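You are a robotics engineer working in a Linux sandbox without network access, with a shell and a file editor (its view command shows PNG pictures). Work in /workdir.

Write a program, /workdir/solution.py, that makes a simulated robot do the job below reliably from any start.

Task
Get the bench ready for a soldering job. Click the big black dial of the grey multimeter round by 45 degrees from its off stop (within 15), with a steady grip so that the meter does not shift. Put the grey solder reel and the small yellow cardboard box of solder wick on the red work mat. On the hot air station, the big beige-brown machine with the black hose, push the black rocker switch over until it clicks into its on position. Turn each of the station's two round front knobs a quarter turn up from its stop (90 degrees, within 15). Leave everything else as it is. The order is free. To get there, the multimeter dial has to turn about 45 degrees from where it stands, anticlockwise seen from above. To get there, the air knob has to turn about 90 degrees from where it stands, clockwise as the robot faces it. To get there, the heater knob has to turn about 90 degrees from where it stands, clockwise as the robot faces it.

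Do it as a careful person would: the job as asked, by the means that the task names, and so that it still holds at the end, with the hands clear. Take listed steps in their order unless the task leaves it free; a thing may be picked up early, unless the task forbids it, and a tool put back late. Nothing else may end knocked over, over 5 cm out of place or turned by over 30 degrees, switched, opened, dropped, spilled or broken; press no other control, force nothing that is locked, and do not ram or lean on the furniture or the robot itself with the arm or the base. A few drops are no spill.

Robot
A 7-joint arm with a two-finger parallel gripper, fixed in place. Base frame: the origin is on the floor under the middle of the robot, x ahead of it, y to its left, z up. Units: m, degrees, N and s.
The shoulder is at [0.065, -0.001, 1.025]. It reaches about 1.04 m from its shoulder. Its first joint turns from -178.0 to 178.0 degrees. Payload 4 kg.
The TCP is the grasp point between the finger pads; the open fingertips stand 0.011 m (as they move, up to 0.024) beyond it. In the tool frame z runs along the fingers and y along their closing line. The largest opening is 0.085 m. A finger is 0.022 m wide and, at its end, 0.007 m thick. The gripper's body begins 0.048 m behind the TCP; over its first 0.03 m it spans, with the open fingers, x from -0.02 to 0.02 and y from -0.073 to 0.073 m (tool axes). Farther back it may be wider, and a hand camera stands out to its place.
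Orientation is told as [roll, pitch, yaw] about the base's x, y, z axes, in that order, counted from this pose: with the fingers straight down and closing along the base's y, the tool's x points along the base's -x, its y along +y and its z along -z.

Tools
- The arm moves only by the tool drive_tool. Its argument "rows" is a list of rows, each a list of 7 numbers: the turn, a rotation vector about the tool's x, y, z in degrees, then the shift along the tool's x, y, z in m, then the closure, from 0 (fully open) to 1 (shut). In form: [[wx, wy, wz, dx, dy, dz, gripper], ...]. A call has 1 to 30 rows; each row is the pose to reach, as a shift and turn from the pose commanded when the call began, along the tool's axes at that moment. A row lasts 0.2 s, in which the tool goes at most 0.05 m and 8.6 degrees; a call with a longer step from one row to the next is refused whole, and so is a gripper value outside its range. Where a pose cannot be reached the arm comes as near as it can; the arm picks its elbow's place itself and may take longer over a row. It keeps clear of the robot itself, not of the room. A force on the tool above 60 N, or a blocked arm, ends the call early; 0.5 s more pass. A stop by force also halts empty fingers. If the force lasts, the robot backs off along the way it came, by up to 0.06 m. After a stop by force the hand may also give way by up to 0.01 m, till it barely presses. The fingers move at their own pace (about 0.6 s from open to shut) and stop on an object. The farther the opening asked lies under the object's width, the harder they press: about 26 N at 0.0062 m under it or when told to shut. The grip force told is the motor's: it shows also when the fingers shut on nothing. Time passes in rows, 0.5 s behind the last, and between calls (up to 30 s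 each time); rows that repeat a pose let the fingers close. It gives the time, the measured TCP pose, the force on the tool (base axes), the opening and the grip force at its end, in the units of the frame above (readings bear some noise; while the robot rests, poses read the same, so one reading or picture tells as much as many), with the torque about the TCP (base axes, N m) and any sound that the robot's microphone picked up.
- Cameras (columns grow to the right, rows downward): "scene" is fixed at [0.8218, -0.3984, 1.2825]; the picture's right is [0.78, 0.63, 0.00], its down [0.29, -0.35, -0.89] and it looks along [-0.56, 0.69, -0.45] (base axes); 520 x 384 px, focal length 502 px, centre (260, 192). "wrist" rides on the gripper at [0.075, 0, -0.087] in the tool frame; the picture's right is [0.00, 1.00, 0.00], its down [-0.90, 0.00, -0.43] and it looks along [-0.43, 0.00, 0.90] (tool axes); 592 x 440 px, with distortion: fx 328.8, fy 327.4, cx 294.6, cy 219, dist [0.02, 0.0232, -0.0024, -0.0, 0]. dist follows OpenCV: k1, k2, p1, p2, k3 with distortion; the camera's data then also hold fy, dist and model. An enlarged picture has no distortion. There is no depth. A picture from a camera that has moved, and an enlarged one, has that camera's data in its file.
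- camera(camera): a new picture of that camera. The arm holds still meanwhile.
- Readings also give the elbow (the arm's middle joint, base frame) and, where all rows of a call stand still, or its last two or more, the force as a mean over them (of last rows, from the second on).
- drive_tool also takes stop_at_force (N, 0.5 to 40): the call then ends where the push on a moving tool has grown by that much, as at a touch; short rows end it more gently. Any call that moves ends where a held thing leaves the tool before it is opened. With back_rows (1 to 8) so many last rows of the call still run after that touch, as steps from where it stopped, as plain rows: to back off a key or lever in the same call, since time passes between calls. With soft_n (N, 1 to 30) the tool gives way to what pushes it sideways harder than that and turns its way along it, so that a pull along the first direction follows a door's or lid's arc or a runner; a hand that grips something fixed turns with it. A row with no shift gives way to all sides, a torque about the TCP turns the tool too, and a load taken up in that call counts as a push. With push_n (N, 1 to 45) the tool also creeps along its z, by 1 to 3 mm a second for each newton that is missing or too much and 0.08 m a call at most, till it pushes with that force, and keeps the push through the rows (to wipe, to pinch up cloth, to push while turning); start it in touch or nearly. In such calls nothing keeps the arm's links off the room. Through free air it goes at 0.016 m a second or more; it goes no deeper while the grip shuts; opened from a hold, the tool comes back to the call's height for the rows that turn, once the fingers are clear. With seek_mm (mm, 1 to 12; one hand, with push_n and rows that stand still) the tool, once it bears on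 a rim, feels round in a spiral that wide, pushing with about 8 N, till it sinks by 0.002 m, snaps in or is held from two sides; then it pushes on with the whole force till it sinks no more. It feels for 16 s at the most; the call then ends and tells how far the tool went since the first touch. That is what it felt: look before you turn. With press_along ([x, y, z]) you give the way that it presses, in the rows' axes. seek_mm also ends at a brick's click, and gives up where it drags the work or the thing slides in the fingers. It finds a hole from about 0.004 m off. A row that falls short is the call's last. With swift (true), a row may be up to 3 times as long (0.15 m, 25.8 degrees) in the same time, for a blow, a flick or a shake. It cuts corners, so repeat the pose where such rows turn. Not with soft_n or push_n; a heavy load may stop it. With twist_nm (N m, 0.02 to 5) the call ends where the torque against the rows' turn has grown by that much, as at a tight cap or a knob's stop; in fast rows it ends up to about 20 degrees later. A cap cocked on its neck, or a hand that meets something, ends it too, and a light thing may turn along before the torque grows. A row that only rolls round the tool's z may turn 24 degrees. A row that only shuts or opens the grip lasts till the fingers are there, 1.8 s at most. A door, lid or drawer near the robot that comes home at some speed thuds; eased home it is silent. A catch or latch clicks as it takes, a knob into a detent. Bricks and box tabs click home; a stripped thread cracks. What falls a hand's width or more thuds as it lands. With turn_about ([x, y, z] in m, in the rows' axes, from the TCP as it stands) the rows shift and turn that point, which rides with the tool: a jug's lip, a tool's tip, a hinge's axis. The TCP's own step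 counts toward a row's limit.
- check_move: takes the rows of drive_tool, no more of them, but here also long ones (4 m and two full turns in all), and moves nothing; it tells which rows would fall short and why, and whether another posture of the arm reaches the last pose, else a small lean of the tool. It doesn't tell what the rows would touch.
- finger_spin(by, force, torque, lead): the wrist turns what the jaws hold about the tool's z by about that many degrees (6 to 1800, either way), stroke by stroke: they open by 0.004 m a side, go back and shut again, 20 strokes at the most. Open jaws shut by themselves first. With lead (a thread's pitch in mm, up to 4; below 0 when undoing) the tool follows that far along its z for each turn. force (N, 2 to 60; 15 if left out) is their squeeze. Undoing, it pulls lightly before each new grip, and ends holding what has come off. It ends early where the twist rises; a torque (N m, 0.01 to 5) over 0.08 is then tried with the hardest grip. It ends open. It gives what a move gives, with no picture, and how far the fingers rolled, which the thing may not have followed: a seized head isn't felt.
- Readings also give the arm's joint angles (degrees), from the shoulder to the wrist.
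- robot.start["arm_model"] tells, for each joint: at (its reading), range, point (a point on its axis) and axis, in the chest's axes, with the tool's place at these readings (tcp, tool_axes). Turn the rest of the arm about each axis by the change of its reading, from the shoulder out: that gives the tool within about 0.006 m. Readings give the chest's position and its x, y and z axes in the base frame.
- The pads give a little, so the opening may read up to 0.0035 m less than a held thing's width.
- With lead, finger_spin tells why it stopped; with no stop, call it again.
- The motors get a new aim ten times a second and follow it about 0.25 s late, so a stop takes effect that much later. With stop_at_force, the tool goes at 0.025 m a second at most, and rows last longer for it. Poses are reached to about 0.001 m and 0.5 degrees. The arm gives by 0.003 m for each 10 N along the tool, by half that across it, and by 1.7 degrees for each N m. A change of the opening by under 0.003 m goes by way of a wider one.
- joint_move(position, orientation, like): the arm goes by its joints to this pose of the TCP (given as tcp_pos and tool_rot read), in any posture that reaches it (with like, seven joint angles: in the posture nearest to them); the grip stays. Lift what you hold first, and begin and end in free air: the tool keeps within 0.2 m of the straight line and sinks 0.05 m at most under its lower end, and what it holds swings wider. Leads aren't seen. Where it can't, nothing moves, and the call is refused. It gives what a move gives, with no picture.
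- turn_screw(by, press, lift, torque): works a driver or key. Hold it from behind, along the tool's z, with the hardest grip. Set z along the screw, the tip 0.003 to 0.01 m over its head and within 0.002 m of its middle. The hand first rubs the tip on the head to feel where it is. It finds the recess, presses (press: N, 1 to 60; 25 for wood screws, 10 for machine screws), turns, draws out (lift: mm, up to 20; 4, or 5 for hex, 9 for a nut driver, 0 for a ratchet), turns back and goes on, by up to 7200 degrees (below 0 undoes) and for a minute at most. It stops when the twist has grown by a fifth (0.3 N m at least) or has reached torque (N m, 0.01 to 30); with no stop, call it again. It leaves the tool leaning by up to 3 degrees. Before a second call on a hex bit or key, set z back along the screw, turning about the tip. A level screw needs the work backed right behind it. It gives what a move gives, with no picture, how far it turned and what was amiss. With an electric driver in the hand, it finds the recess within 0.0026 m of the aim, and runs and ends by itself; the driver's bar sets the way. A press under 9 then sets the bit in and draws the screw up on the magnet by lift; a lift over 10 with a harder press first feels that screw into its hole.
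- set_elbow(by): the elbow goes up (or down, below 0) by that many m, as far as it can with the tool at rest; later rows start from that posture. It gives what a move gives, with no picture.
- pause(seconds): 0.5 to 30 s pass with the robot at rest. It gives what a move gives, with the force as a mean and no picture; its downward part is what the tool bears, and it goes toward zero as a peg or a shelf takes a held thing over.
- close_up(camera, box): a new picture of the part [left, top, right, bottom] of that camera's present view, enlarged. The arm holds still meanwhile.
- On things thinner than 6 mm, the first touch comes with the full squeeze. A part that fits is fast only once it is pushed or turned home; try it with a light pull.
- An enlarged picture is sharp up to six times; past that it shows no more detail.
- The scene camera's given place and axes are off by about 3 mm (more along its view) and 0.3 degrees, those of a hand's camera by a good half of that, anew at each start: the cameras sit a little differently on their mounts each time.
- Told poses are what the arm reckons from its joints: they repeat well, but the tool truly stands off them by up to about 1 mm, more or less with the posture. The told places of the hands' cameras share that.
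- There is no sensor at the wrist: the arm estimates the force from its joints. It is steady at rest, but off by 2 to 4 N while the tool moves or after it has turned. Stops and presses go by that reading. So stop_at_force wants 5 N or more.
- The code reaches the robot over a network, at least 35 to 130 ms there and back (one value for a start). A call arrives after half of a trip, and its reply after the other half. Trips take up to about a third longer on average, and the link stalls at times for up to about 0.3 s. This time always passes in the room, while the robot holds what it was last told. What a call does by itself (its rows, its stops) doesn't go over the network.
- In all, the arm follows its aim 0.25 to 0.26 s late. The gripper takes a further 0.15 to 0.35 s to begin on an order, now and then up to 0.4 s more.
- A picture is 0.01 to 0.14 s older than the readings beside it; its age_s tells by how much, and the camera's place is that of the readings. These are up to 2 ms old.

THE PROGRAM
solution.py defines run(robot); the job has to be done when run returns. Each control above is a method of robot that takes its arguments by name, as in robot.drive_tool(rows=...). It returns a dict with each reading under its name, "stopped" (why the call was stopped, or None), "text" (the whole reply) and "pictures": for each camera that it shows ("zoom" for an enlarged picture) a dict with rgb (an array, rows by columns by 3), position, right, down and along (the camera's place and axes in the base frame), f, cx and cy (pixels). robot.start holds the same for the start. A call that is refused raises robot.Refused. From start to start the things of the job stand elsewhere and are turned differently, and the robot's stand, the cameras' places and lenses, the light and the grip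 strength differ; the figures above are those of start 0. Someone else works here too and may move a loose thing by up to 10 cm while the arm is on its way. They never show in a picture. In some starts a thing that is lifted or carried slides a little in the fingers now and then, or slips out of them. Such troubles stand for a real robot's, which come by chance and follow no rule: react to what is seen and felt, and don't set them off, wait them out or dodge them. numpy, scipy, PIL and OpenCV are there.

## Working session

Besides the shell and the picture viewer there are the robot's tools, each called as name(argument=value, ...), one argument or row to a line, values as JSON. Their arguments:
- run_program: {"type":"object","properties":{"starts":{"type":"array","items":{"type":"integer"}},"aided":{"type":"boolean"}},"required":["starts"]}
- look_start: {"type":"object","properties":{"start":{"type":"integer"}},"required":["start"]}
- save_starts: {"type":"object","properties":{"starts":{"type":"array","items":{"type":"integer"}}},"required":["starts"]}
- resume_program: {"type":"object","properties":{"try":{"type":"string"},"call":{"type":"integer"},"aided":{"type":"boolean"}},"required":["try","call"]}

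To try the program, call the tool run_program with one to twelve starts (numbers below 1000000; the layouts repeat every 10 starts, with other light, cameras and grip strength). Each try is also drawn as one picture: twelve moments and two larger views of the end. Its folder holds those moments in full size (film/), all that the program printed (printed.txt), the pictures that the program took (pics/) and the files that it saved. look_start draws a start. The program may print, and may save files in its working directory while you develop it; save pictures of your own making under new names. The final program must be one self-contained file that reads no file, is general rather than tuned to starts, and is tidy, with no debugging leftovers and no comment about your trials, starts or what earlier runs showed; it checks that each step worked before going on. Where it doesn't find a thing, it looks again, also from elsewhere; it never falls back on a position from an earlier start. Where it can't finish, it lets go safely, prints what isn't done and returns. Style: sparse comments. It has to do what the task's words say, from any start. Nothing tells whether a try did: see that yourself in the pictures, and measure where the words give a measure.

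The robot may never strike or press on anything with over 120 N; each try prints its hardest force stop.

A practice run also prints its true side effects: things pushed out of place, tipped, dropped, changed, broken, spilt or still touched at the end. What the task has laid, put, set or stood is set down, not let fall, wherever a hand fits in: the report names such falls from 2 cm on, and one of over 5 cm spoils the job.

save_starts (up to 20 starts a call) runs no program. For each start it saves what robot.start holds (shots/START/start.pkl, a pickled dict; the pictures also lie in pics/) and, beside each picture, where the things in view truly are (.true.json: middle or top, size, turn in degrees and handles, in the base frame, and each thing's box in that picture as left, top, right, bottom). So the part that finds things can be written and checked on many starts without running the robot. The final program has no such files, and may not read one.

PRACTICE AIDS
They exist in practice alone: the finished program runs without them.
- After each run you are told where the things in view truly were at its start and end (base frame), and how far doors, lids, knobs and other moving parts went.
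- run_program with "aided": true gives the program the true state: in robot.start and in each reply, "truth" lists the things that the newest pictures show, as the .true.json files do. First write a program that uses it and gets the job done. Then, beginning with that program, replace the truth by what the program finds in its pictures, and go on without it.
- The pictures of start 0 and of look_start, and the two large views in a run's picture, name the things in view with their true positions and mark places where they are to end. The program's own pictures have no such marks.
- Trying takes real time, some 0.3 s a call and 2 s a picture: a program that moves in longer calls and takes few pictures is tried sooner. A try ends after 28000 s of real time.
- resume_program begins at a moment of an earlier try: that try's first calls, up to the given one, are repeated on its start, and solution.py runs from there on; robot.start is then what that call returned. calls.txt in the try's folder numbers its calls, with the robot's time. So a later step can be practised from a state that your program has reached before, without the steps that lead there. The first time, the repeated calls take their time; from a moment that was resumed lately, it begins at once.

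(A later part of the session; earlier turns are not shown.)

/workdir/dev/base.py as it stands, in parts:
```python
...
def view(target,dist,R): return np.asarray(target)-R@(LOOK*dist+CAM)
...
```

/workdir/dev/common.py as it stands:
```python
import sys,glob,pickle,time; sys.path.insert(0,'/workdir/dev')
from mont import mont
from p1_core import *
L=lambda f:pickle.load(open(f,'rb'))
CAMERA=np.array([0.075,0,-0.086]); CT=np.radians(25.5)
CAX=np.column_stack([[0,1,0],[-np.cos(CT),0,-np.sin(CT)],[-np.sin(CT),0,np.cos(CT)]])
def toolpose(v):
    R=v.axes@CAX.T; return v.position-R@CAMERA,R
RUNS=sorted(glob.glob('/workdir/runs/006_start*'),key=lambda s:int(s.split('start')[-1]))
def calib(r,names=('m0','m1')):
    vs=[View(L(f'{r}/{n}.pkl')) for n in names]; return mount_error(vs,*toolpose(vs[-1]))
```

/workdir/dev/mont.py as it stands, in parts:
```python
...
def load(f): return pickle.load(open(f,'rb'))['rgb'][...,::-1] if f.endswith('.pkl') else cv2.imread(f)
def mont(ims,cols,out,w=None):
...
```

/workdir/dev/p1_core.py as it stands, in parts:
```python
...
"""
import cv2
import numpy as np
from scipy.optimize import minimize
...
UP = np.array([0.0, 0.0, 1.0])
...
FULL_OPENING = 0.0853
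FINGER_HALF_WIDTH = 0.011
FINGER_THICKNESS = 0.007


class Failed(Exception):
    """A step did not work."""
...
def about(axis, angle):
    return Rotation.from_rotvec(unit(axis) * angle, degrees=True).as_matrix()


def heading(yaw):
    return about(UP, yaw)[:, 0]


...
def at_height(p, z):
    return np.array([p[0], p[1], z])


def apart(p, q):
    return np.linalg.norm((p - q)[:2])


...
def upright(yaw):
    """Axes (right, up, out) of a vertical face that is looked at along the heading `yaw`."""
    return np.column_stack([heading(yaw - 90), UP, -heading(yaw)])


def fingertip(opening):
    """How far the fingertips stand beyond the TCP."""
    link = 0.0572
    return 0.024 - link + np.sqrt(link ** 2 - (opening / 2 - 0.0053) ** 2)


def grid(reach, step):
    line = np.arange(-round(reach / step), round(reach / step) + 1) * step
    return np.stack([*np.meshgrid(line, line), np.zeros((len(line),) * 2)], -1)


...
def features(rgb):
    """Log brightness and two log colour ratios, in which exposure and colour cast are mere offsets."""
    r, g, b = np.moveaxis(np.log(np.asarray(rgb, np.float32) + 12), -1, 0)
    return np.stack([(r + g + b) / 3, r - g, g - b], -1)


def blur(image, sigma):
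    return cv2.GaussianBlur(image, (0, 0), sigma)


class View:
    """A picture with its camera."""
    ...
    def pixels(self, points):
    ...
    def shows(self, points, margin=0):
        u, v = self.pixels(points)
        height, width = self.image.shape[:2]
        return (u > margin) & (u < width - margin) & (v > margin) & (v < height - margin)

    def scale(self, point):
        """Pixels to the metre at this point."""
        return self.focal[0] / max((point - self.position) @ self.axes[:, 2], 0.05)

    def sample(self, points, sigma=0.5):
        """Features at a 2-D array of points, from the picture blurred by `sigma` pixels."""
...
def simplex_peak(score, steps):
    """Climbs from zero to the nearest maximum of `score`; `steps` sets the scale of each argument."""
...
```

```bash
cd /workdir && cat dev/base.py dev/ex5.py dev/mont.py dev/meas.py; ls runs/006_start0 runs/005_start1 runs/004_start10
```

```text
import numpy as np, cv2, pickle
from scipy.spatial.transform import Rotation as Rot
R0=np.diag([-1.,1.,-1.])
UP=np.array([0,0,1.])
def unit(v): v=np.asarray(v,float); return v/np.linalg.norm(v)
def rot_of(rpy): return Rot.from_euler('xyz',rpy,degrees=True).as_matrix()@R0
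def rpy_of(R): return Rot.from_matrix(R@R0).as_euler('xyz',degrees=True)
def about(a,deg): return Rot.from_rotvec(unit(a)*np.radians(deg)).as_matrix()
def down(yaw): return about(UP,yaw)@R0
def tilted(yaw,pitch): return about(UP,yaw)@about([0,1,0],-pitch)@R0
class Arm:
    def __init__(s,robot):
        s.r=robot; s.g=0.; s.take(robot.start); s.n=0
    def take(s,o):
        s.o=o; s.p=np.array(o['tcp_pos']); s.R=rot_of(o['tool_rot']); return o
    def rows(s,p,R,step=0.04,turn=7.5,g=None):
        g=s.g if g is None else g
        w=Rot.from_matrix(s.R.T@R).as_rotvec(degrees=True); d=s.R.T@(p-s.p)
        n=max(1,int(np.ceil(max(np.linalg.norm(d)/step,np.linalg.norm(w)/turn))))
        return [[*map(float,w*k/n),*map(float,d*k/n),g] for k in range(1,n+1)]
    def go(s,p,R,step=0.04,turn=7.5,**kw):
        p=np.array(p,float)
        while True:
            rows=s.rows(p,R,step,turn)
            o=s.take(s.r.drive_tool(rows=rows[:30],**kw))
            if len(rows)<=30 or o['stopped']: break
        print('go',np.round(p,4),'->',o['tcp_pos'],o['tool_rot'],o['joint angles'],o['contact_force'],o['stopped'],list(o['pictures']))
        return o
    def keep(s,name,pic):
        pickle.dump(pic,open(name+'.pkl','wb')); return pic
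    def shot(s,name): 
        o=s.r.camera(camera='wrist'); return s.keep(name,dict(o['pictures']['wrist'],tcp=s.p,R=s.R,truth=o.get('truth')))
    def zoom(s,name,box): 
        o=s.r.close_up(camera='wrist',box=[int(b) for b in box]); return s.keep(name,dict(o['pictures']['zoom'],tcp=s.p,R=s.R,truth=o.get('truth')))
def project(pic,P):
    d=np.asarray(P)-pic['position']; z=d@pic['along']
    return np.stack([pic['cx']+pic['f']*(d@pic['right'])/z,pic['cy']+pic.get('fy',pic['f'])*(d@pic['down'])/z],-1)
CAM=np.array([0.075,0,-0.087]); LOOK=unit([-0.43,0,0.90])
def view(target,dist,R): return np.asarray(target)-R@(LOOK*dist+CAM)
def tipz(w): return 0.024-0.0572+np.sqrt(0.0572**2-(w/2-0.0053)**2)
def brief(tag,o):
    extra=[l for l in o['text'].split('\n') if not l.startswith(('t:','tcp_pos','tool_rot','contact_force','torque','opening','grip_force','joint angles','elbow','chest','joints allow'))]
    print(tag,o['t'],o['tcp_pos'],o['tool_rot'],'J',o['joint angles'],'F',o['contact_force'],'T',o['torque'],'w',o['opening'],o['grip_force'],extra)
def _go(s,p,R,step=0.04,turn=7.5,**kw):
    p=np.array(p,float)
    while True:
        rows=s.rows(p,R,step,turn)
        o=s.take(s.r.drive_tool(rows=rows[:30],**kw))
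        if len(rows)<=30 or o['stopped']: break
    brief('go err %s'%np.round((s.p-p)*1000,1),o)
    return o
Arm.go=_go
def _grip(s,w):
    s.g=float(np.clip(1-w/0.0853,0,1)); o=s.take(s.r.drive_tool(rows=[[0,0,0,0,0,0,s.g]])); brief('grip',o); return o
Arm.grip=_grip
def _swing(s,c,axis,deg,per=4,**kw):
    n=int(np.ceil(abs(deg)/per)); rows=[]
    for k in range(1,n+1):
        Q=about(axis,deg*k/n); rows.append([*map(float,s.R.T@unit(axis)*deg*k/n),*map(float,s.R.T@(Q@(s.p-c)+c-s.p)),s.g])
    o=s.take(s.r.drive_tool(rows=rows,**kw)); brief('swing',o); return o
Arm.swing=_swing
def _sc(a,name,P,w):
    s=a.r.start['pictures']['scene']; u,v=project(s,P)
    u=np.clip(u,w,520-w); v=np.clip(v,w,384-w)
    a.keep(name,dict(a.r.close_up(camera='scene',box=[int(u-w),int(v-w*.74),int(u+w),int(v+w*.74)])['pictures']['zoom'],tcp=a.p,R=a.R))
Arm.sc=_sc
def _jm(a,p,R,like):
    o=a.take(a.r.joint_move(position=[float(x) for x in p],orientation=[float(x) for x in rpy_of(R)],like=like)); brief('jm',o)
Arm.jm=_jm
def run(robot):
    a=Arm(robot)
    T={t['name']:t for t in robot.start['truth']}
    def like(p,yaw):
        az=np.degrees(np.arctan2(p[1],p[0]-0.06)); return [float(az),25,0,85,0,70,float((yaw-az)%360-180)]
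    def zm(name,P,rad):
        cam=a.p+a.R@CAM; d=a.R.T@(P-cam); z=d@LOOK; u=294.6+328.8*d[1]/z; v=219+327.4*(d@[-.9026,0,-.4305])/z; w=max(328.8*rad/z,37)
        a.zoom(name,[max(u-w*4/3,0),max(v-w,0),min(u+w*4/3,592),min(v+w,440)])
    dial=np.array(T['multimeter dial']['pivot']); heat=np.array(T['heater knob']['pivot']); air=np.array(T['air knob']['pivot']); mid=(heat+air)/2
    for i,az in enumerate((70,45,20,-5)):
        p=about(UP,az)@[0.34,0,1.1]+[0.06,0,0]; R=about(UP,az)@about([0,1,0],-18)@down(-90)
        if i==0: a.jm(p,R,like(p,az-90))
        else: a.go(p,R)
        a.shot(f'sv{i}')
    m=np.array(T['red work mat']['top'])
    a.go(m+[0,0,0.25],down(-70)); 
    a.go(m+[0,0,0.15]-.05*down(-70)[:,1],down(-70)); a.shot('m0')
    a.go(m+[0,0,0.15]+.05*down(-70)[:,1],down(-70)); a.shot('m1')
    for name in('solder reel','yellow solder wick box'):
        c=np.array(T[name]['centre']); c[2]=T[name]['foot_top_z'][1]
        a.go(c*[1,1,0]+[0,0,.92],down(0)); a.shot(name[:3]+'0'); zm(name[:3]+'z',c,0.05)
    a.go(a.p*[1,1,0]+[0,0,1.02],a.R)
    n=about(UP,48.6)[:,0]; k=mid+0.03*UP-0.015*n
    for i,(dy,pitch,d) in enumerate(((0,25,0.32),(-20,40,0.25),(20,40,0.25))):
        R=tilted(48.6+dy,pitch); P=view(k,d,R)
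        if i==0: a.jm(P,R,[35,30,-40,95,50,40,130])
        else: a.go(P,R)
        zm(f'st{i}',k,0.06 if i else 0.09)
    a.go(view(k,0.35,tilted(48.6,25)),tilted(48.6,25))
    a.jm(dial+[0,0,0.25],down(40),like(dial,40))
    a.go(dial+[0,0,0.11]+.04*a.R[:,1],down(40)); zm('d0',dial,0.05)
    a.go(dial+[0,0,0.11]-.04*a.R[:,1],down(40)); zm('d1',dial,0.05)
import sys,cv2,numpy as np,pickle
def load(f): return pickle.load(open(f,'rb'))['rgb'][...,::-1] if f.endswith('.pkl') else cv2.imread(f)
def mont(ims,cols,out,w=None):
    H=max(i.shape[0] for i in ims); W=max(i.shape[1] for i in ims)
    if w: H=int(H*w/W); W=w
    rows=-(-len(ims)//cols); m=np.zeros((rows*H,cols*W,3),np.uint8)
    for k,i in enumerate(ims):
        if i.ndim==2: i=np.dstack([i]*3)
        if w:
            s=min(W/i.shape[1],H/i.shape[0]); i=cv2.resize(i,(int(i.shape[1]*s),int(i.shape[0]*s)),interpolation=cv2.INTER_AREA if s<1 else cv2.INTER_CUBIC)
        m[k//cols*H:k//cols*H+i.shape[0],k%cols*W:k%cols*W+i.shape[1]]=i
    cv2.imwrite(out,m)
if __name__=='__main__':
    mont([load(f) for f in sys.argv[3:]],int(sys.argv[1]),'/workdir/pics/m.png',int(sys.argv[2]) or None)
import sys; sys.path.insert(0,'dev')
from base import *
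from mont import mont
L=lambda f:pickle.load(open(f,'rb'))
def ray(p,u,v): return unit(p['along']+p['right']*(u-p['cx'])/p['f']+p['down']*(v-p['cy'])/p.get('fy',p['f']))
def tri(obs):
    A=np.zeros((3,3));b=np.zeros(3)
    for p,u,v in obs:
        d=ray(p,u,v);M=np.eye(3)-np.outer(d,d);A+=M;b+=M@p['position']
    X=np.linalg.solve(A,b); return X,[np.round(project(p,X)-[u,v],1) for p,u,v in obs]
K=[L(f'runs/003_start0/kz{i}.pkl') for i in range(5)]
s=592/640
def px(i,x,y): return K[i],(x-(i%3)*640)*s,(y-(i//3)*480)*s
H,e=tri([px(0,324,256),px(1,966,260),px(2,1622,251),px(3,314,733),px(4,973,721)]);print(H,e)
A,e=tri([px(0,496,254),px(1,1193,258),px(2,1835,167),px(3,503,801),px(4,1196,719)]);print(A,e)
r=unit((H-A)*[1,1,0]); n=np.cross(UP,r); print(np.linalg.norm(H-A),np.degrees(np.arctan2(n[1],n[0])))
n=about(UP,48.6)[:,0]; r=np.cross(n,UP)
def st(X): return np.round(np.array([(X-H)@r,-(X-H)@n,X[2]-H[2]])*1000,1)
for name,o in dict(tick=[px(0,316,339),px(1,965,368),px(2,1666,352),px(3,284,838),px(4,974,826)],
  O=[px(0,360,385),px(1,976,440),px(2,1658,469)],I=[px(0,360,401),px(1,976,458)],cable=[px(0,304,247),px(1,939,249),px(2,1592,244),px(3,296,712),px(4,941,712)],
  led=[px(0,383,323),px(1,1037,348),px(2,1717,312),px(3,344,836),px(4,1033,806)]).items():
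    X,e=tri(o); print(name,st(X),e)
def rect(p,O,ex,ey,w,h,res):
    g=np.mgrid[-h/2:h/2:res,-w/2:w/2:res]; P=O+g[1][...,None]*ex+g[0][...,None]*ey
    uv=project(p,P).astype(np.float32); im=cv2.remap(p['rgb'],uv[...,0],uv[...,1],cv2.INTER_CUBIC)[...,::-1].copy()
    im=(255*(im/255.)**0.7).astype(np.uint8)
    for k in range(0,im.shape[1],50): im[::3,k]=(0,255,0)
    for k in range(0,im.shape[0],50): im[k,::3]=(0,255,0)
    return im
D=L('runs/002_start0/dialzz.pkl')
ims=[rect(L('runs/002_start0/heat.pkl'),H,r,-UP,.05,.05,1e-4),rect(L('runs/002_start0/heat.pkl'),H+.018*n,r,-UP,.05,.05,1e-4),rect(L('runs/002_start0/sw.pkl'),H+.010*n+.059*UP,r,-UP,.05,.05,1e-4),
 rect(K[0],H,r,-n,.05,.05,1e-4),rect(K[1],H,r,-n,.05,.05,1e-4),rect(D,np.array([.577,.047,.808]),about(UP,40)[:,0],-about(UP,40)[:,1],.05,.05,1e-4)]
mont(ims,3,'pics/m.png')
runs/004_start10:
air0.pkl
air1.pkl
air2.pkl
air_in.pkl
air_pre.pkl
air_sc.pkl
air_sc2.pkl
calls.txt
end.pkl
endz.pkl
film
film.png
heat0.pkl
heat1.pkl
heat2.pkl
heat3.pkl
heat_in.pkl
heat_pre.pkl
heat_sc.pkl
heat_sc2.pkl
pics
printed.txt
solution.py
sw.pkl
sw0.pkl
sw0z.pkl
sw_sc.pkl

runs/005_start1:
calls.txt
d0.pkl
d0z.pkl
d1.pkl
d1z.pkl
d2.pkl
d3.pkl
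d4.pkl
d50.pkl
d51.pkl
d52.pkl
d6.pkl
d7.pkl
d7z.pkl
d_sc.pkl
film
film.png
fin.pkl
m0.pkl
m1.pkl
m1l.pkl
m1r.pkl
m1z.pkl
pics
printed.txt
sol0.pkl
sol1.pkl
sol2.pkl
sol3.pkl
sol4.pkl
sol_sc.pkl
solution.py
solz.pkl
sv0.pkl
sv0a.pkl
sv0b.pkl
sv1.pkl
sv1a.pkl
sv1b.pkl
sv2.pkl
sv2a.pkl
sv2b.pkl
sv3.pkl
sv3a.pkl
sv3b.pkl
x.pkl
yel0.pkl
yel1.pkl
yel2.pkl
yel3.pkl
yel4.pkl
yel_sc.pkl
yelz.pkl

runs/006_start0:
calls.txt
d0.pkl
d1.pkl
film
film.png
m0.pkl
m1.pkl
pics
printed.txt
sol0.pkl
solution.py
solz.pkl
st0.pkl
st1.pkl
st2.pkl
sv0.pkl
sv1.pkl
sv2.pkl
sv3.pkl
yel0.pkl
yelz.pkl
```

```bash
cd /workdir && cat > dev/t2.py <<'E'
from common import *
ims=[]
for r in RUNS[:6]:
    p=L(f'{r}/m1.pkl'); v=View(p); pos,rot=toolpose(v)
    e,s=calib(r)
    im=p['rgb'][...,::-1]; K=5
    for side,(x0,y0) in ((-1,(120,250)),(1,(395,250))):
        c=cv2.resize(im[y0:y0+110,x0:x0+80],None,fx=K,fy=K,interpolation=cv2.INTER_CUBIC)
        c=(255*(c/255.)**0.6).astype(np.uint8)
        h,g,t=.011,FULL_OPENING/2,fingertip(FULL_OPENING)
        for err,col in ((np.zeros(3),(0,255,0)),(e,(255,0,0))):
            P=np.array([(h,g+.007,t-.02),(h,g+.007,t),(h,g,t),(-h,g,t),(-h,g,t-.035)])*(1,side,1)
            u,w=v.pixels(pos+(P-err)@rot.T)
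            pts=np.stack([(u-x0)*K,(w-y0)*K],-1).astype(np.int32)
            cv2.polylines(c,[pts],False,col,1)
        ims.append(c)
mont(ims,6,'/workdir/pics/m.png',320)
E
cd dev && python3 t2.py
```

```text
(no output)
```

View /workdir/pics/m.png

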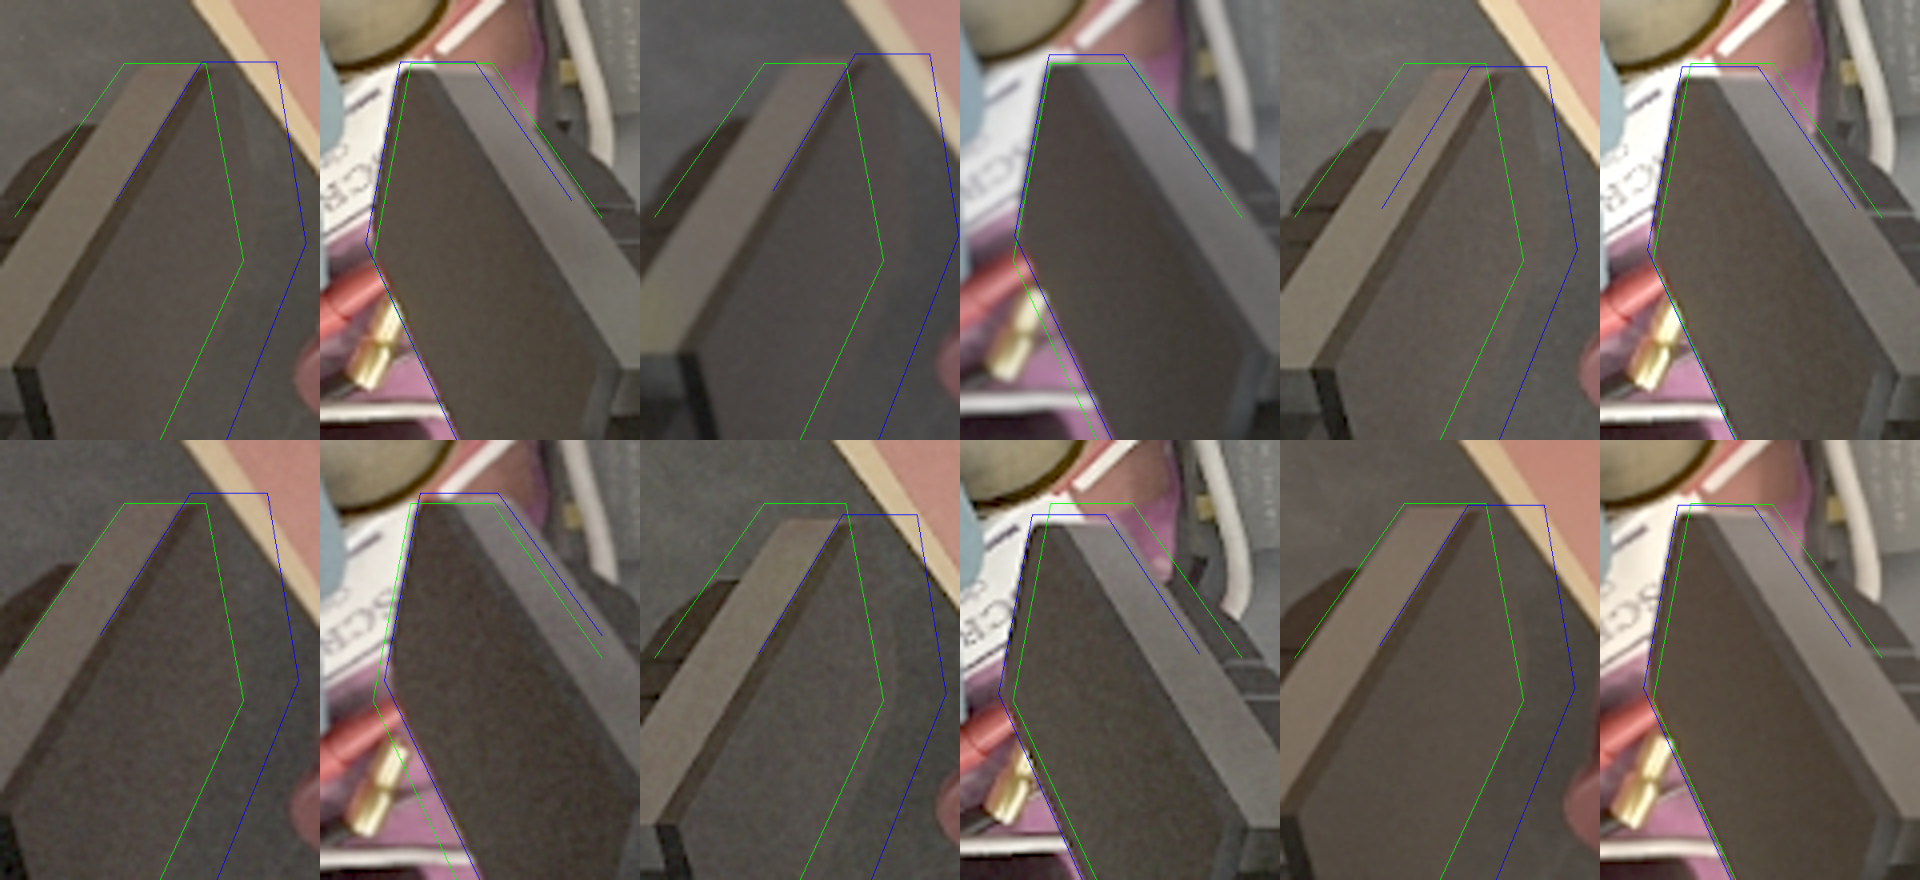

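```bash
cd /workdir && python3 dev/mont.py 3 592 runs/006_start3/sv{0,1,2,3}.pkl runs/006_start3/m0.pkl runs/006_start3/sol0.pkl; python3 - <<'E'
import pickle
p=pickle.load(open('/workdir/runs/006_start3/sv1.pkl','rb'))
for t in p['truth']: print({k:v for k,v in t.items() if k not in('box','boxes')})
print({k:v for k,v in p.items() if k not in('rgb','truth')})
E
```

```text
{'name': 'multimeter dial', 'centre': [0.612, -0.059, 0.801], 'handles': [[0.612, -0.059, 0.805]], 'moves': 'turns', 'axis': [0.0, 0.0, 1.0], 'pivot': [0.612, -0.059, 0.8], 'now': 0.0, 'shut_open': [0.0, 225.0]}
{'name': 'solder reel', 'centre': [0.266, 0.253, 0.778], 'size': [0.039, 0.037, 0.037], 'yaw': 91.0, 'tilt': 0, 'foot_top_z': [0.76, 0.797]}
{'name': 'red work mat', 'top': [0.432, 0.136, 0.762], 'size': [0.22, 0.13], 'yaw': -45.0}
{'name': 'yellow solder wick box', 'centre': [0.179, 0.339, 0.769], 'size': [0.04, 0.05, 0.018], 'yaw': 18.0, 'tilt': 0, 'foot_top_z': [0.76, 0.778]}
{'name': 'hot air station power switch', 'centre': [0.479, 0.48, 0.843], 'handles': [[0.476, 0.477, 0.848]], 'moves': 'turns', 'axis': [-0.75, 0.66, 0.0], 'pivot': [0.48, 0.482, 0.843], 'now': -11.0, 'shut_open': [-11.0, 11.0]}
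{'name': 'air knob', 'centre': [0.438, 0.511, 0.784], 'handles': [[0.435, 0.509, 0.784]], 'moves': 'turns', 'axis': [0.66, 0.75, 0.0], 'pivot': [0.443, 0.518, 0.784], 'now': 0.0, 'shut_open': [0.0, 240.0]}
{'name': 'heater knob', 'centre': [0.478, 0.476, 0.784], 'handles': [[0.476, 0.474, 0.784]], 'moves': 'turns', 'axis': [0.66, 0.75, 0.0], 'pivot': [0.484, 0.483, 0.784], 'now': 0.0, 'shut_open': [0.0, 240.0]}
{'name': 'black spares box', 'centre': [0.372, 0.395, 0.768], 'size': [0.05, 0.035, 0.016], 'yaw': -85.0, 'tilt': 0, 'foot_top_z': [0.76, 0.776]}
{'name': 'steel shim', 'centre': [0.311, 0.406, 0.761], 'size': [0.031, 0.008, 0.003], 'yaw': -44.0, 'tilt': 0, 'foot_top_z': [0.76, 0.763]}
{'name': 'black USB plug', 'centre': [0.324, 0.413, 0.765], 'size': [0.039, 0.015, 0.008], 'yaw': 100.0, 'tilt': 13, 'foot_top_z': [0.76, 0.771]}
{'name': 'red rubber work mat', 'centre': [0.462, 0.159, 0.761], 'size': [0.289, 0.23, 0.002], 'yaw': -45.0, 'tilt': 0, 'foot_top_z': [0.76, 0.762]}
{'name': 'heat tape roll', 'centre': [0.344, 0.43, 0.766], 'size': [0.028, 0.027, 0.012], 'yaw': -45.0, 'tilt': 0, 'foot_top_z': [0.76, 0.772]}
{'name': 'thin blue wire', 'centre': [0.456, 0.381, 0.773], 'corners': [[0.444, 0.429, 0.779], [0.444, 0.429, 0.779], [0.436, 0.357, 0.785], [0.462, 0.361, 0.761]], 'top_z': 0.785}
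{'name': 'red tape liner', 'centre': [0.481, 0.318, 0.762], 'size': [0.057, 0.013, 0.001], 'yaw': -114.0, 'tilt': 5, 'foot_top_z': [0.76, 0.764]}
{'name': 'red hook probe', 'centre': [0.506, 0.268, 0.768], 'size': [0.079, 0.012, 0.012], 'yaw': -55.0, 'tilt': 1, 'foot_top_z': [0.762, 0.774]}
{'name': 'old grey cable', 'centre': [0.291, 0.443, 0.763], 'corners': [[0.317, 0.487, 0.765], [0.291, 0.475, 0.763], [0.288, 0.413, 0.762], [0.309, 0.392, 0.762]], 'top_z': 0.765}
{'position': array([0.2297, 0.2736, 1.1817]), 'right': array([0.6747, 0.6706, 0.3084]), 'down': array([ 0.5451, -0.7344,  0.4044]), 'along': array([ 0.4976, -0.1047, -0.8611]), 'f': 328.8, 'cx': 294.6, 'cy': 219.0, 'fy': 327.4, 'dist': array([ 0.02  ,  0.0232, -0.0024, -0.    ,  0.    ]), 'model': 'radial', 'age_s': 0.114, 'tcp': array([0.3012, 0.2396, 1.0989]), 'R': array([[-0.70832258,  0.67322335,  0.21224856],
       [ 0.70585437,  0.67253761,  0.22240227],
       [ 0.00698126,  0.30734913, -0.95157121]])}
```

View /workdir/pics/m.png

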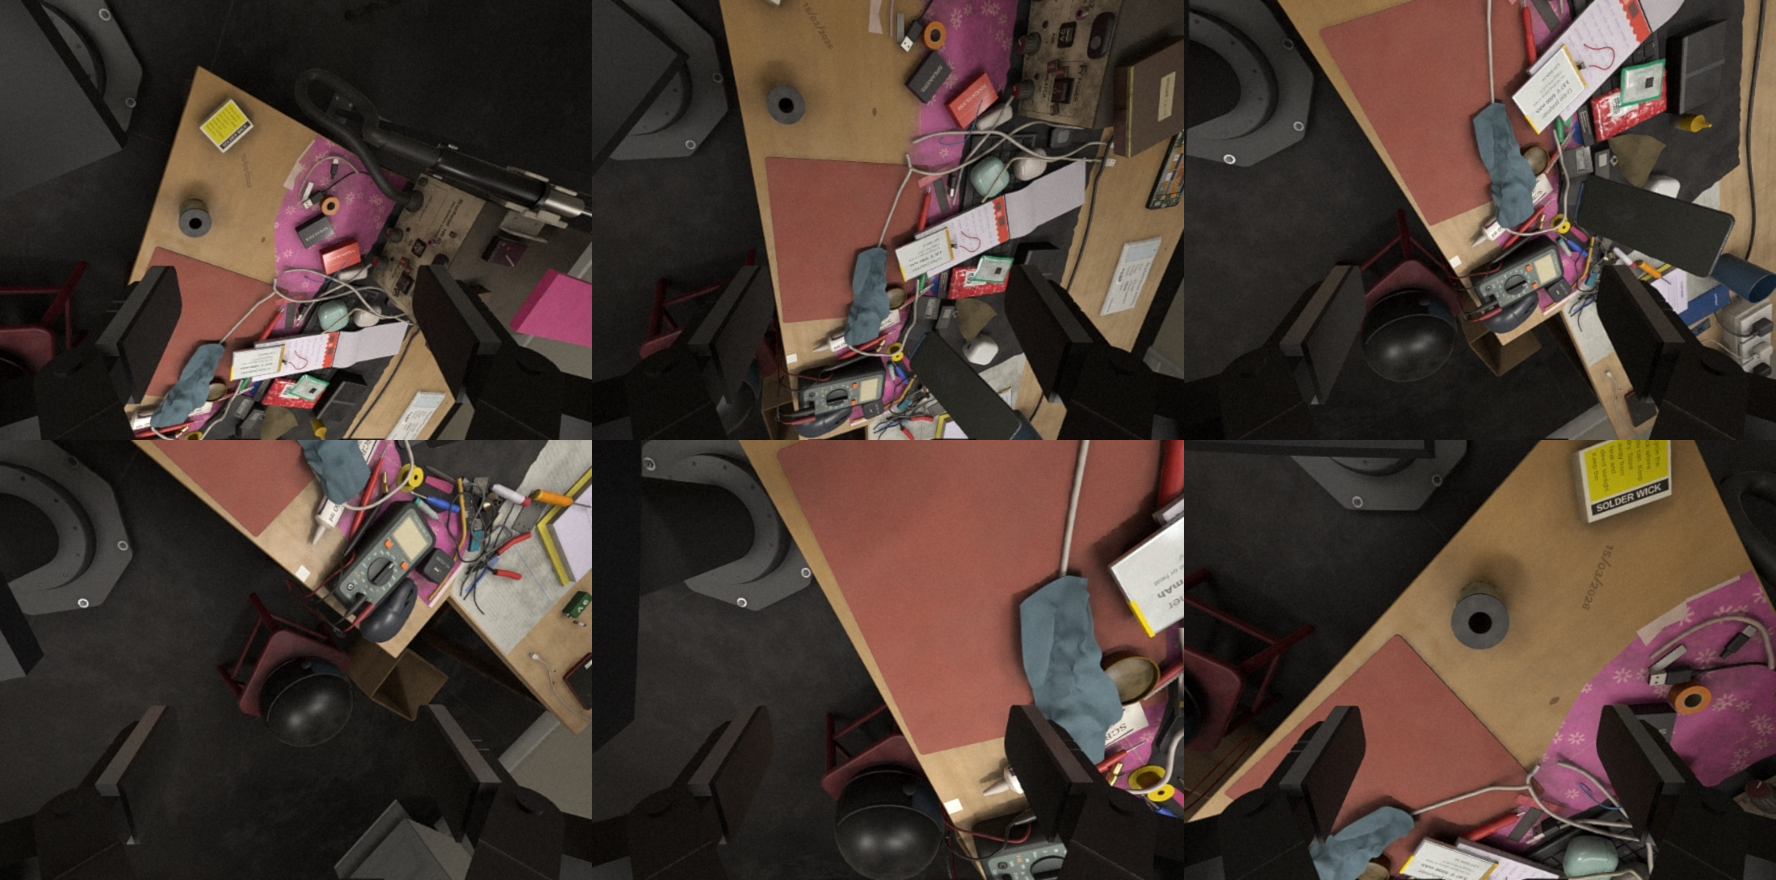

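```bash
cd /workdir/dev && cat >> common.py <<'E'
def truth(r):
    T={}
    for n in ('sv0','sv1','sv2','sv3'):
        for t in L(f'{r}/{n}.pkl')['truth']: T.setdefault(t['name'],t)
    return T
def rect(p,O,R,w,h,res,gamma=1.0,gridmm=10,shift=0.0):
    v=View(p,shift); g=np.mgrid[h/2:-h/2:-res,-w/2:w/2:res]; P=O+g[1][...,None]*R[:,0]+g[0][...,None]*R[:,1]
    u,w_=v.pixels(P); im=cv2.remap(p['rgb'],np.float32(u-.5),np.float32(w_-.5),cv2.INTER_CUBIC)[...,::-1].copy()
    im=(255*(im/255.)**gamma).astype(np.uint8)
    if gridmm:
        s=gridmm/1000/res; H,W=im.shape[:2]
        for k in range(-20,21):
            x=int(round(W/2+k*s)); y=int(round(H/2+k*s))
            if 0<=x<W: im[::(2 if k==0 else 5),x]=(0,255,0)
            if 0<=y<H: im[y,::(2 if k==0 else 5)]=(0,255,0)
    return im
E
cat > t3.py <<'E'
from common import *
r=RUNS[3]; T=truth(r)
d=np.array(T['multimeter dial']['pivot']); b=T['yellow solder wick box']; c=np.array(T['solder reel']['centre']); h=np.array(T['heater knob']['pivot'])
ims=[rect(L(f'{r}/d0.pkl'),d+.01*heading(40),about(UP,40),.12,.12,2e-4),rect(L(f'{r}/yelz.pkl'),at_height(b['centre'],.778),about(UP,b['yaw']),.09,.09,1.5e-4),rect(L(f'{r}/solz.pkl'),at_height(c,.797),np.eye(3),.09,.09,1.5e-4),
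 rect(L(f'{r}/st0.pkl'),h+upright(48.6)@[-.03,.04,0],upright(48.6),.18,.18,3e-4,.7),rect(L(f'{r}/sv1.pkl'),h+upright(48.6)@[-.03,.04,0],upright(48.6),.18,.18,3e-4,.7),rect(L(f'{r}/sv3.pkl'),d+.01*heading(40),about(UP,40),.18,.18,3e-4)]
mont(ims,3,'/workdir/pics/m.png')
E
python3 t3.py
```

```text
(no output)
```

View /workdir/pics/m.png

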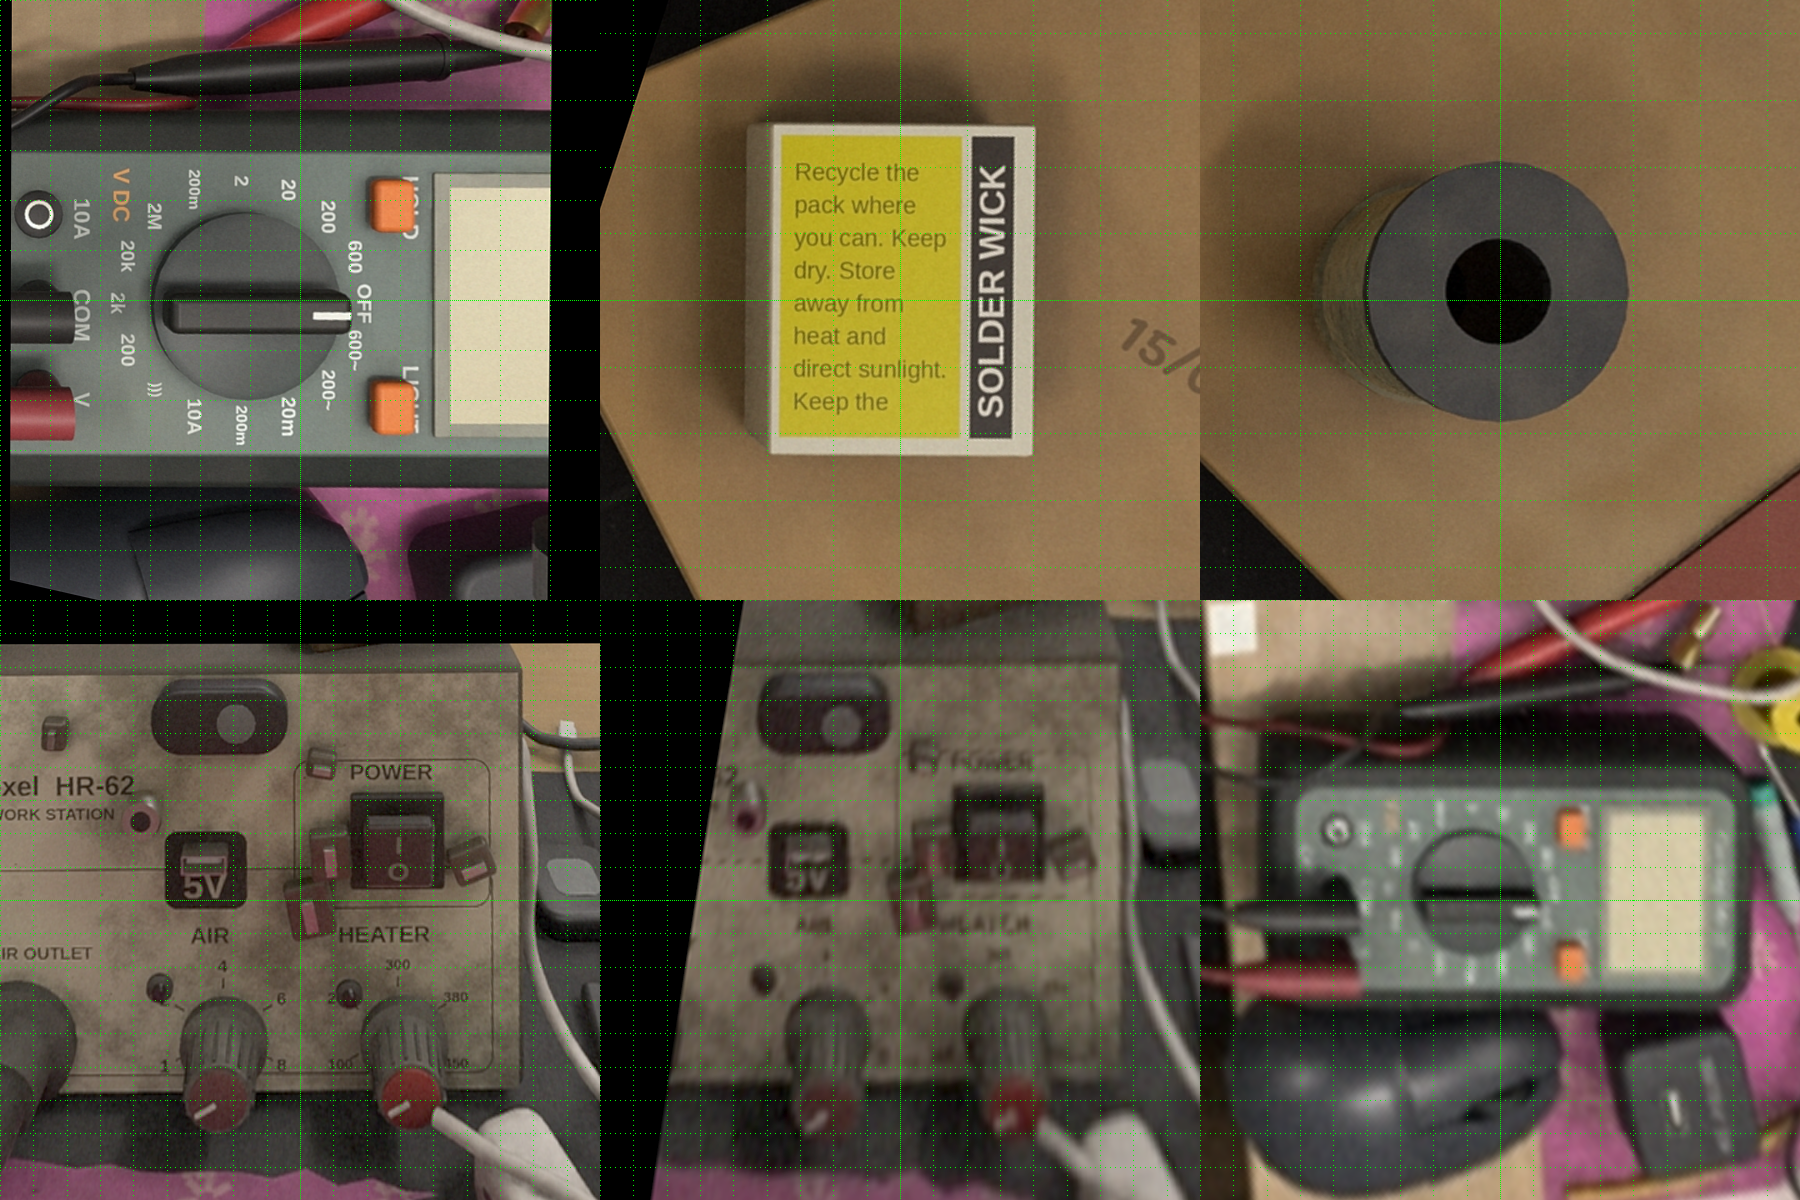

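```bash
cd /workdir/dev && cat > p2_draw.py <<'E'


# ---------------------------------------------------------------- drawings

def block(x, y, width, height, z, colour):
    return x, y, width, height, z, colour, 12


def disc(x, y, diameter, z, colour):
    return x, y, diameter, diameter, z, colour, 2


class Drawing:
    """Coloured shapes, painted one over the other, each at its own height z."""

    GRAIN = 0.25
    CHANNELS = np.float32([1.0, 1.5, 1.5])
    CAST = np.float32([0.1, 0.4, 0.4])

    def __init__(self, *shapes):
        self.shapes = shapes
        self.cache = {}

    def dots(self, cell):
        """Points `cell` millimetres apart, and the features to be seen at them."""
        if cell not in self.cache:
            x0, y0, width, height = self.shapes[0][:4]
            x, y = np.meshgrid(x0 + np.arange(-width / 2, width / 2 + 0.01, self.GRAIN),
                               y0 + np.arange(-height / 2, height / 2 + 0.01, self.GRAIN))
            paint, z = np.zeros((*x.shape, 4), np.float32), np.zeros(x.shape)
            for cx, cy, w, h, level, colour, power in self.shapes:
                inside = np.abs(2 * (x - cx) / w) ** power + np.abs(2 * (y - cy) / h) ** power <= 1
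                paint[inside], z[inside] = (*features(colour), 1), level
            soft = blur(paint, cell / 2 / self.GRAIN)
            stride = round(cell / self.GRAIN)
            keep = np.zeros(x.shape, bool)
            keep[(len(x) - 1) // 2 % stride::stride, (len(x.T) - 1) // 2 % stride::stride] = True
            keep &= soft[..., 3] > 0.7
            self.cache[cell] = np.stack([x, y, z], -1)[keep] / 1000, soft[keep, :3] / soft[keep, 3:]
        return self.cache[cell]

    def score(self, view, places, axes, cell):
        """Concordance (1 at best) of the picture with the drawing put at each of the places."""
        points, colours = self.dots(cell)
        places = np.float32(places).reshape(-1, 1, 3)
        sigma = cell / 2000 * view.scale(places.mean((0, 1)))
        seen = view.sample(places + np.float32(points @ axes.T), sigma) * self.CHANNELS
        drawn = colours * self.CHANNELS
        level = np.einsum("pdc->pc", seen) / len(points)
        cast = (level - drawn.mean(0)) ** 2 @ self.CAST
        drawn = (drawn - drawn.mean(0)).ravel()
        seen = seen.reshape(len(places), -1)
        spread = np.einsum("pd,pd->p", seen, seen) / len(points) - (level ** 2).sum(1)
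        return 2 * (seen @ drawn) / (len(points) * (spread + cast) + drawn @ drawn)

    def search(self, view, places, turns, cell):
        """The best matches among all places and axes, the best first, as Poses that lie apart."""
        places = places.reshape(-1, 3)
        places = places[view.shows(places, 5)]
        if not len(places):
            return []
        parts = np.array_split(places, len(places) // 1000 + 1)
        scores = np.array([np.concatenate([self.score(view, part, axes, cell) for part in parts]) for axes in turns])
        best, found = scores.max(0), []
        while len(found) < 3 and best.max() > 0:
            i = best.argmax()
            found.append(Pose(places[i], turns[scores[:, i].argmax()], best[i]))
            best[np.linalg.norm(places - places[i], axis=1) < 0.03] = 0
        return found

    def refine(self, views, pose, cells, shifts=np.eye(3), axis=UP):
        """Fits the pose to the views by shifts along `shifts` and a turn about `axis`, from coarse to fine."""
        for cell in cells:
            def moved(x):
                return pose.place + x[1:] @ shifts, about(axis, x[0]) @ pose.axes

            def score(x):
                return np.mean([self.score(view, *moved(x), cell) for view in views])

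            x, best = simplex_peak(score, [3] + [cell / 1500] * len(shifts))
            pose = Pose(*moved(x), best)
        return pose


WOOD, SALMON = (150, 115, 72), (160, 85, 72)
WHITE, BLACK, CHARCOAL = (205, 198, 180), (14, 13, 12), (62, 60, 58)


def reel_on(ground):
    return Drawing(disc(0, 0, 54, 0, ground), disc(0, 0, 39, 0, (74, 70, 68)), disc(0, 0, 15.5, 0, BLACK))


def wick_box_on(ground):
    return Drawing(block(0, 0, 54, 64, 0, ground), block(0, 0, 40, 50, 0, WHITE),
                   block(-4.7, 0.5, 27.5, 45.5, 0, (180, 160, 40)), block(13.5, 0.5, 6.5, 45.5, 0, (85, 80, 75)))


METER = Drawing(block(15, 0, 128, 72, -4, (50, 50, 48)), block(15, 0, 120, 61, -3, (120, 127, 117)),
                disc(0, 0, 37, 0, CHARCOAL), block(54.5, 0, 28, 47, -2, (220, 205, 165)),
                block(29, 20, 8.5, 10, 1, (230, 115, 55)), block(29, -20, 8.5, 10, 1, (230, 115, 55)),
                block(-40, -20, 20, 10, 5, (150, 60, 62)), block(-40, 0, 20, 10, 5, CHARCOAL))
DIAL_POINTER = Drawing(block(0, 0, 34, 6, 9, CHARCOAL), block(13, 0, 7, 1.5, 9, (230, 228, 220)))

# The station's front, from the point where the heater knob's axis meets it.
KNOBS = {"air": np.array([-0.0535, 0, 0]), "heater": np.zeros(3)}
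KNOB_LENGTH = 0.021
ROCKER = np.array([-0.0015, 0.059, 0.010])
LAMPS = np.array([[-0.016, 0.0145, 0.002], [-0.0735, 0.015, 0.002]])
CAPS = {"air": (70, 36, 30), "heater": (105, 30, 22)}
KNOB_GREY, PLASTIC = (45, 40, 33), (28, 20, 17)
PANEL = Drawing(block(-27, 48, 122, 122, 0, (85, 67, 49)), block(-54.5, 98, 41, 21, 3, PLASTIC),
                block(-59, 51.5, 24, 23, 1, PLASTIC), block(-1.5, 59, 28, 26, 3, PLASTIC),
                disc(0, 0, 26, 2, KNOB_GREY), disc(-53.5, 0, 26, 2, KNOB_GREY),
                disc(0, 0, 16, 21, CAPS["heater"]), disc(-53.5, 0, 16, 21, CAPS["air"]))


def knob_cap(colour):
    return Drawing(disc(0, 0, 19.5, 0, KNOB_GREY), disc(0, 0, 16, 0, colour), block(0, 4, 1.4, 6.5, 0, (140, 120, 105)))
E
python3 - <<'E'
import re
s=open('/workdir/dev/p1_core.py').read()
s=s.replace('import cv2\nimport numpy','from collections import namedtuple\n\nimport cv2\nimport numpy')
s=s.replace('FINGER_THICKNESS = 0.007\n','FINGER_THICKNESS = 0.007\n\nPose = namedtuple("Pose", "place axes score")\n')
open('/workdir/dev/p1_core.py','w').write(s)
s=open('/workdir/dev/common.py').read()
s=s.replace("from p1_core import *","for _f in sorted(glob.glob('/workdir/dev/p[0-9]_*.py')): exec(compile(open(_f).read(),_f,'exec'))")
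open('/workdir/dev/common.py','w').write(s)
E
cat > t4.py <<'E'
from common import *
for r in RUNS:
    T=truth(r); vs=[View(L(f'{r}/sv{i}.pkl')) for i in range(4)]
    area=grid(0.55,0.005)+[0.4,0.25,0]
    out=[]
    for name,D,z,turns,cell,tp in (('reel',reel_on(WOOD),.797,[np.eye(3)],5,T['solder reel']['centre']),('box',wick_box_on(WOOD),.778,[about(UP,a) for a in range(0,360,30)],7,T['yellow solder wick box']['centre']),
        ('meter',METER,.8,[about(UP,a) for a in range(0,360,20)],10,T['multimeter dial']['pivot']),('panel',PANEL,.784,[upright(a) for a in range(0,91,15)],10,T['heater knob']['pivot'])):
        t=time.time(); f=[]
        for i,v in enumerate(vs):
            f+=[(D.refine([v],p,[cell/2],np.eye(3)[:2]),p,i) for p in D.search(v,area+z*UP,turns,cell)]
        good=[x for x in f if apart(x[0].place,np.array(tp))<.02]; bad=[x for x in f if apart(x[0].place,np.array(tp))>=.02]
        g=max(good,key=lambda x:x[0].score) if good else None
        out.append(f"{name} {g[0].score if g else 0:.2f}({g[1].score if g else 0:.2f},v{g[2] if g else ''},{apart(g[0].place,np.array(tp))*1000 if g else 0:.0f}mm)/{max(x[0].score for x in bad):.2f} {time.time()-t:.0f}s")
    print(r[-7:],*out,sep=' | ',flush=True)
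E
python3 t4.py
```

```text
_start0 | reel 0.92(0.89,v0,1mm)/0.58 2s | box 0.80(0.83,v0,2mm)/0.71 4s | meter 0.86(0.85,v2,3mm)/0.56 13s | panel 0.66(0.60,v0,3mm)/0.52 11s
_start1 | reel 0.62(0.58,v1,1mm)/0.58 1s | box 0.92(0.87,v1,1mm)/0.68 9s | meter 0.83(0.79,v3,1mm)/0.53 12s | panel 0.59(0.51,v1,2mm)/0.32 8s
_start2 | reel 0.87(0.83,v0,2mm)/0.57 1s | box 0.94(0.90,v0,3mm)/0.71 4s | meter 0.86(0.85,v3,3mm)/0.56 7s | panel 0.55(0.45,v0,5mm)/0.53 6s
_start3 | reel 0.90(0.87,v1,1mm)/0.52 1s | box 0.94(0.87,v0,2mm)/0.70 4s | meter 0.87(0.87,v3,4mm)/0.56 7s | panel 0.70(0.62,v1,3mm)/0.46 5s
_start4 | reel 0.90(0.83,v1,4mm)/0.51 1s | box 0.92(0.89,v1,2mm)/0.71 4s | meter 0.86(0.85,v3,2mm)/0.57 9s | panel 0.67(0.58,v1,2mm)/0.42 6s
_start5 | reel 0.89(0.85,v0,2mm)/0.60 1s | box 0.94(0.92,v0,1mm)/0.71 3s | meter 0.87(0.85,v3,3mm)/0.56 6s | panel 0.58(0.47,v0,4mm)/0.58 5s
_start6 | reel 0.67(0.64,v0,2mm)/0.57 0s | box 0.94(0.89,v0,3mm)/0.73 3s | meter 0.83(0.83,v2,4mm)/0.57 6s | panel 0.71(0.64,v0,7mm)/0.53 5s
_start7 | reel 0.90(0.86,v1,1mm)/0.60 1s | box 0.94(0.89,v0,1mm)/0.71 4s | meter 0.86(0.83,v3,1mm)/0.56 6s | panel 0.53(0.43,v0,3mm)/0.60 6s
_start8 | reel 0.70(0.64,v0,3mm)/0.49 1s | box 0.91(0.85,v0,2mm)/0.68 3s | meter 0.88(0.86,v3,5mm)/0.59 6s | panel 0.66(0.57,v0,5mm)/0.43 5s
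_start9 | reel 0.87(0.83,v0,2mm)/0.51 1s | box 0.82(0.86,v1,4mm)/0.72 4s | meter 0.85(0.84,v3,6mm)/0.53 8s | panel 0.69(0.62,v1,5mm)/0.39 5s
start11 | reel 0.65(0.60,v1,1mm)/0.63 1s | box 0.94(0.90,v1,2mm)/0.70 4s | meter 0.83(0.80,v3,3mm)/0.52 9s | panel 0.67(0.62,v1,3mm)/0.39 6s
start13 | reel 0.91(0.86,v1,3mm)/0.53 1s | box 0.94(0.86,v0,2mm)/0.70 4s | meter 0.88(0.85,v3,3mm)/0.56 7s | panel 0.70(0.61,v1,5mm)/0.45 5s
```

```bash
cd /workdir/dev && cat > t5.py <<'E'
from common import *
ims=[]
for k in (1,6,8,7,5,2):
    r=RUNS[k]; T=truth(r); c=np.array(T['solder reel']['centre']); h=np.array(T['heater knob']['pivot']); b=T['yellow solder wick box']
    ims.append(rect(L(f'{r}/solz.pkl'),at_height(c,.797),np.eye(3),.09,.09,3e-4,1,0))
    for n in ('sv0','sv1','st0'): ims.append(rect(L(f'{r}/{n}.pkl'),h+upright(48.6)@[-.03,.04,0],upright(48.6),.18,.18,6e-4,.7,0))
for k in (0,9,1,2):
    r=RUNS[k]; T=truth(r);b=T['yellow solder wick box']
    ims.append(rect(L(f'{r}/yelz.pkl'),at_height(b['centre'],.778),about(UP,b['yaw']),.09,.09,3e-4,1,0))
    ims.append(rect(L(f'{r}/sv0.pkl'),at_height(b['centre'],.778),about(UP,b['yaw']),.09,.09,3e-4,1,0))
mont(ims,8,'/workdir/pics/m.png',230)
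E
python3 t5.py
```

```text
(no output)
```

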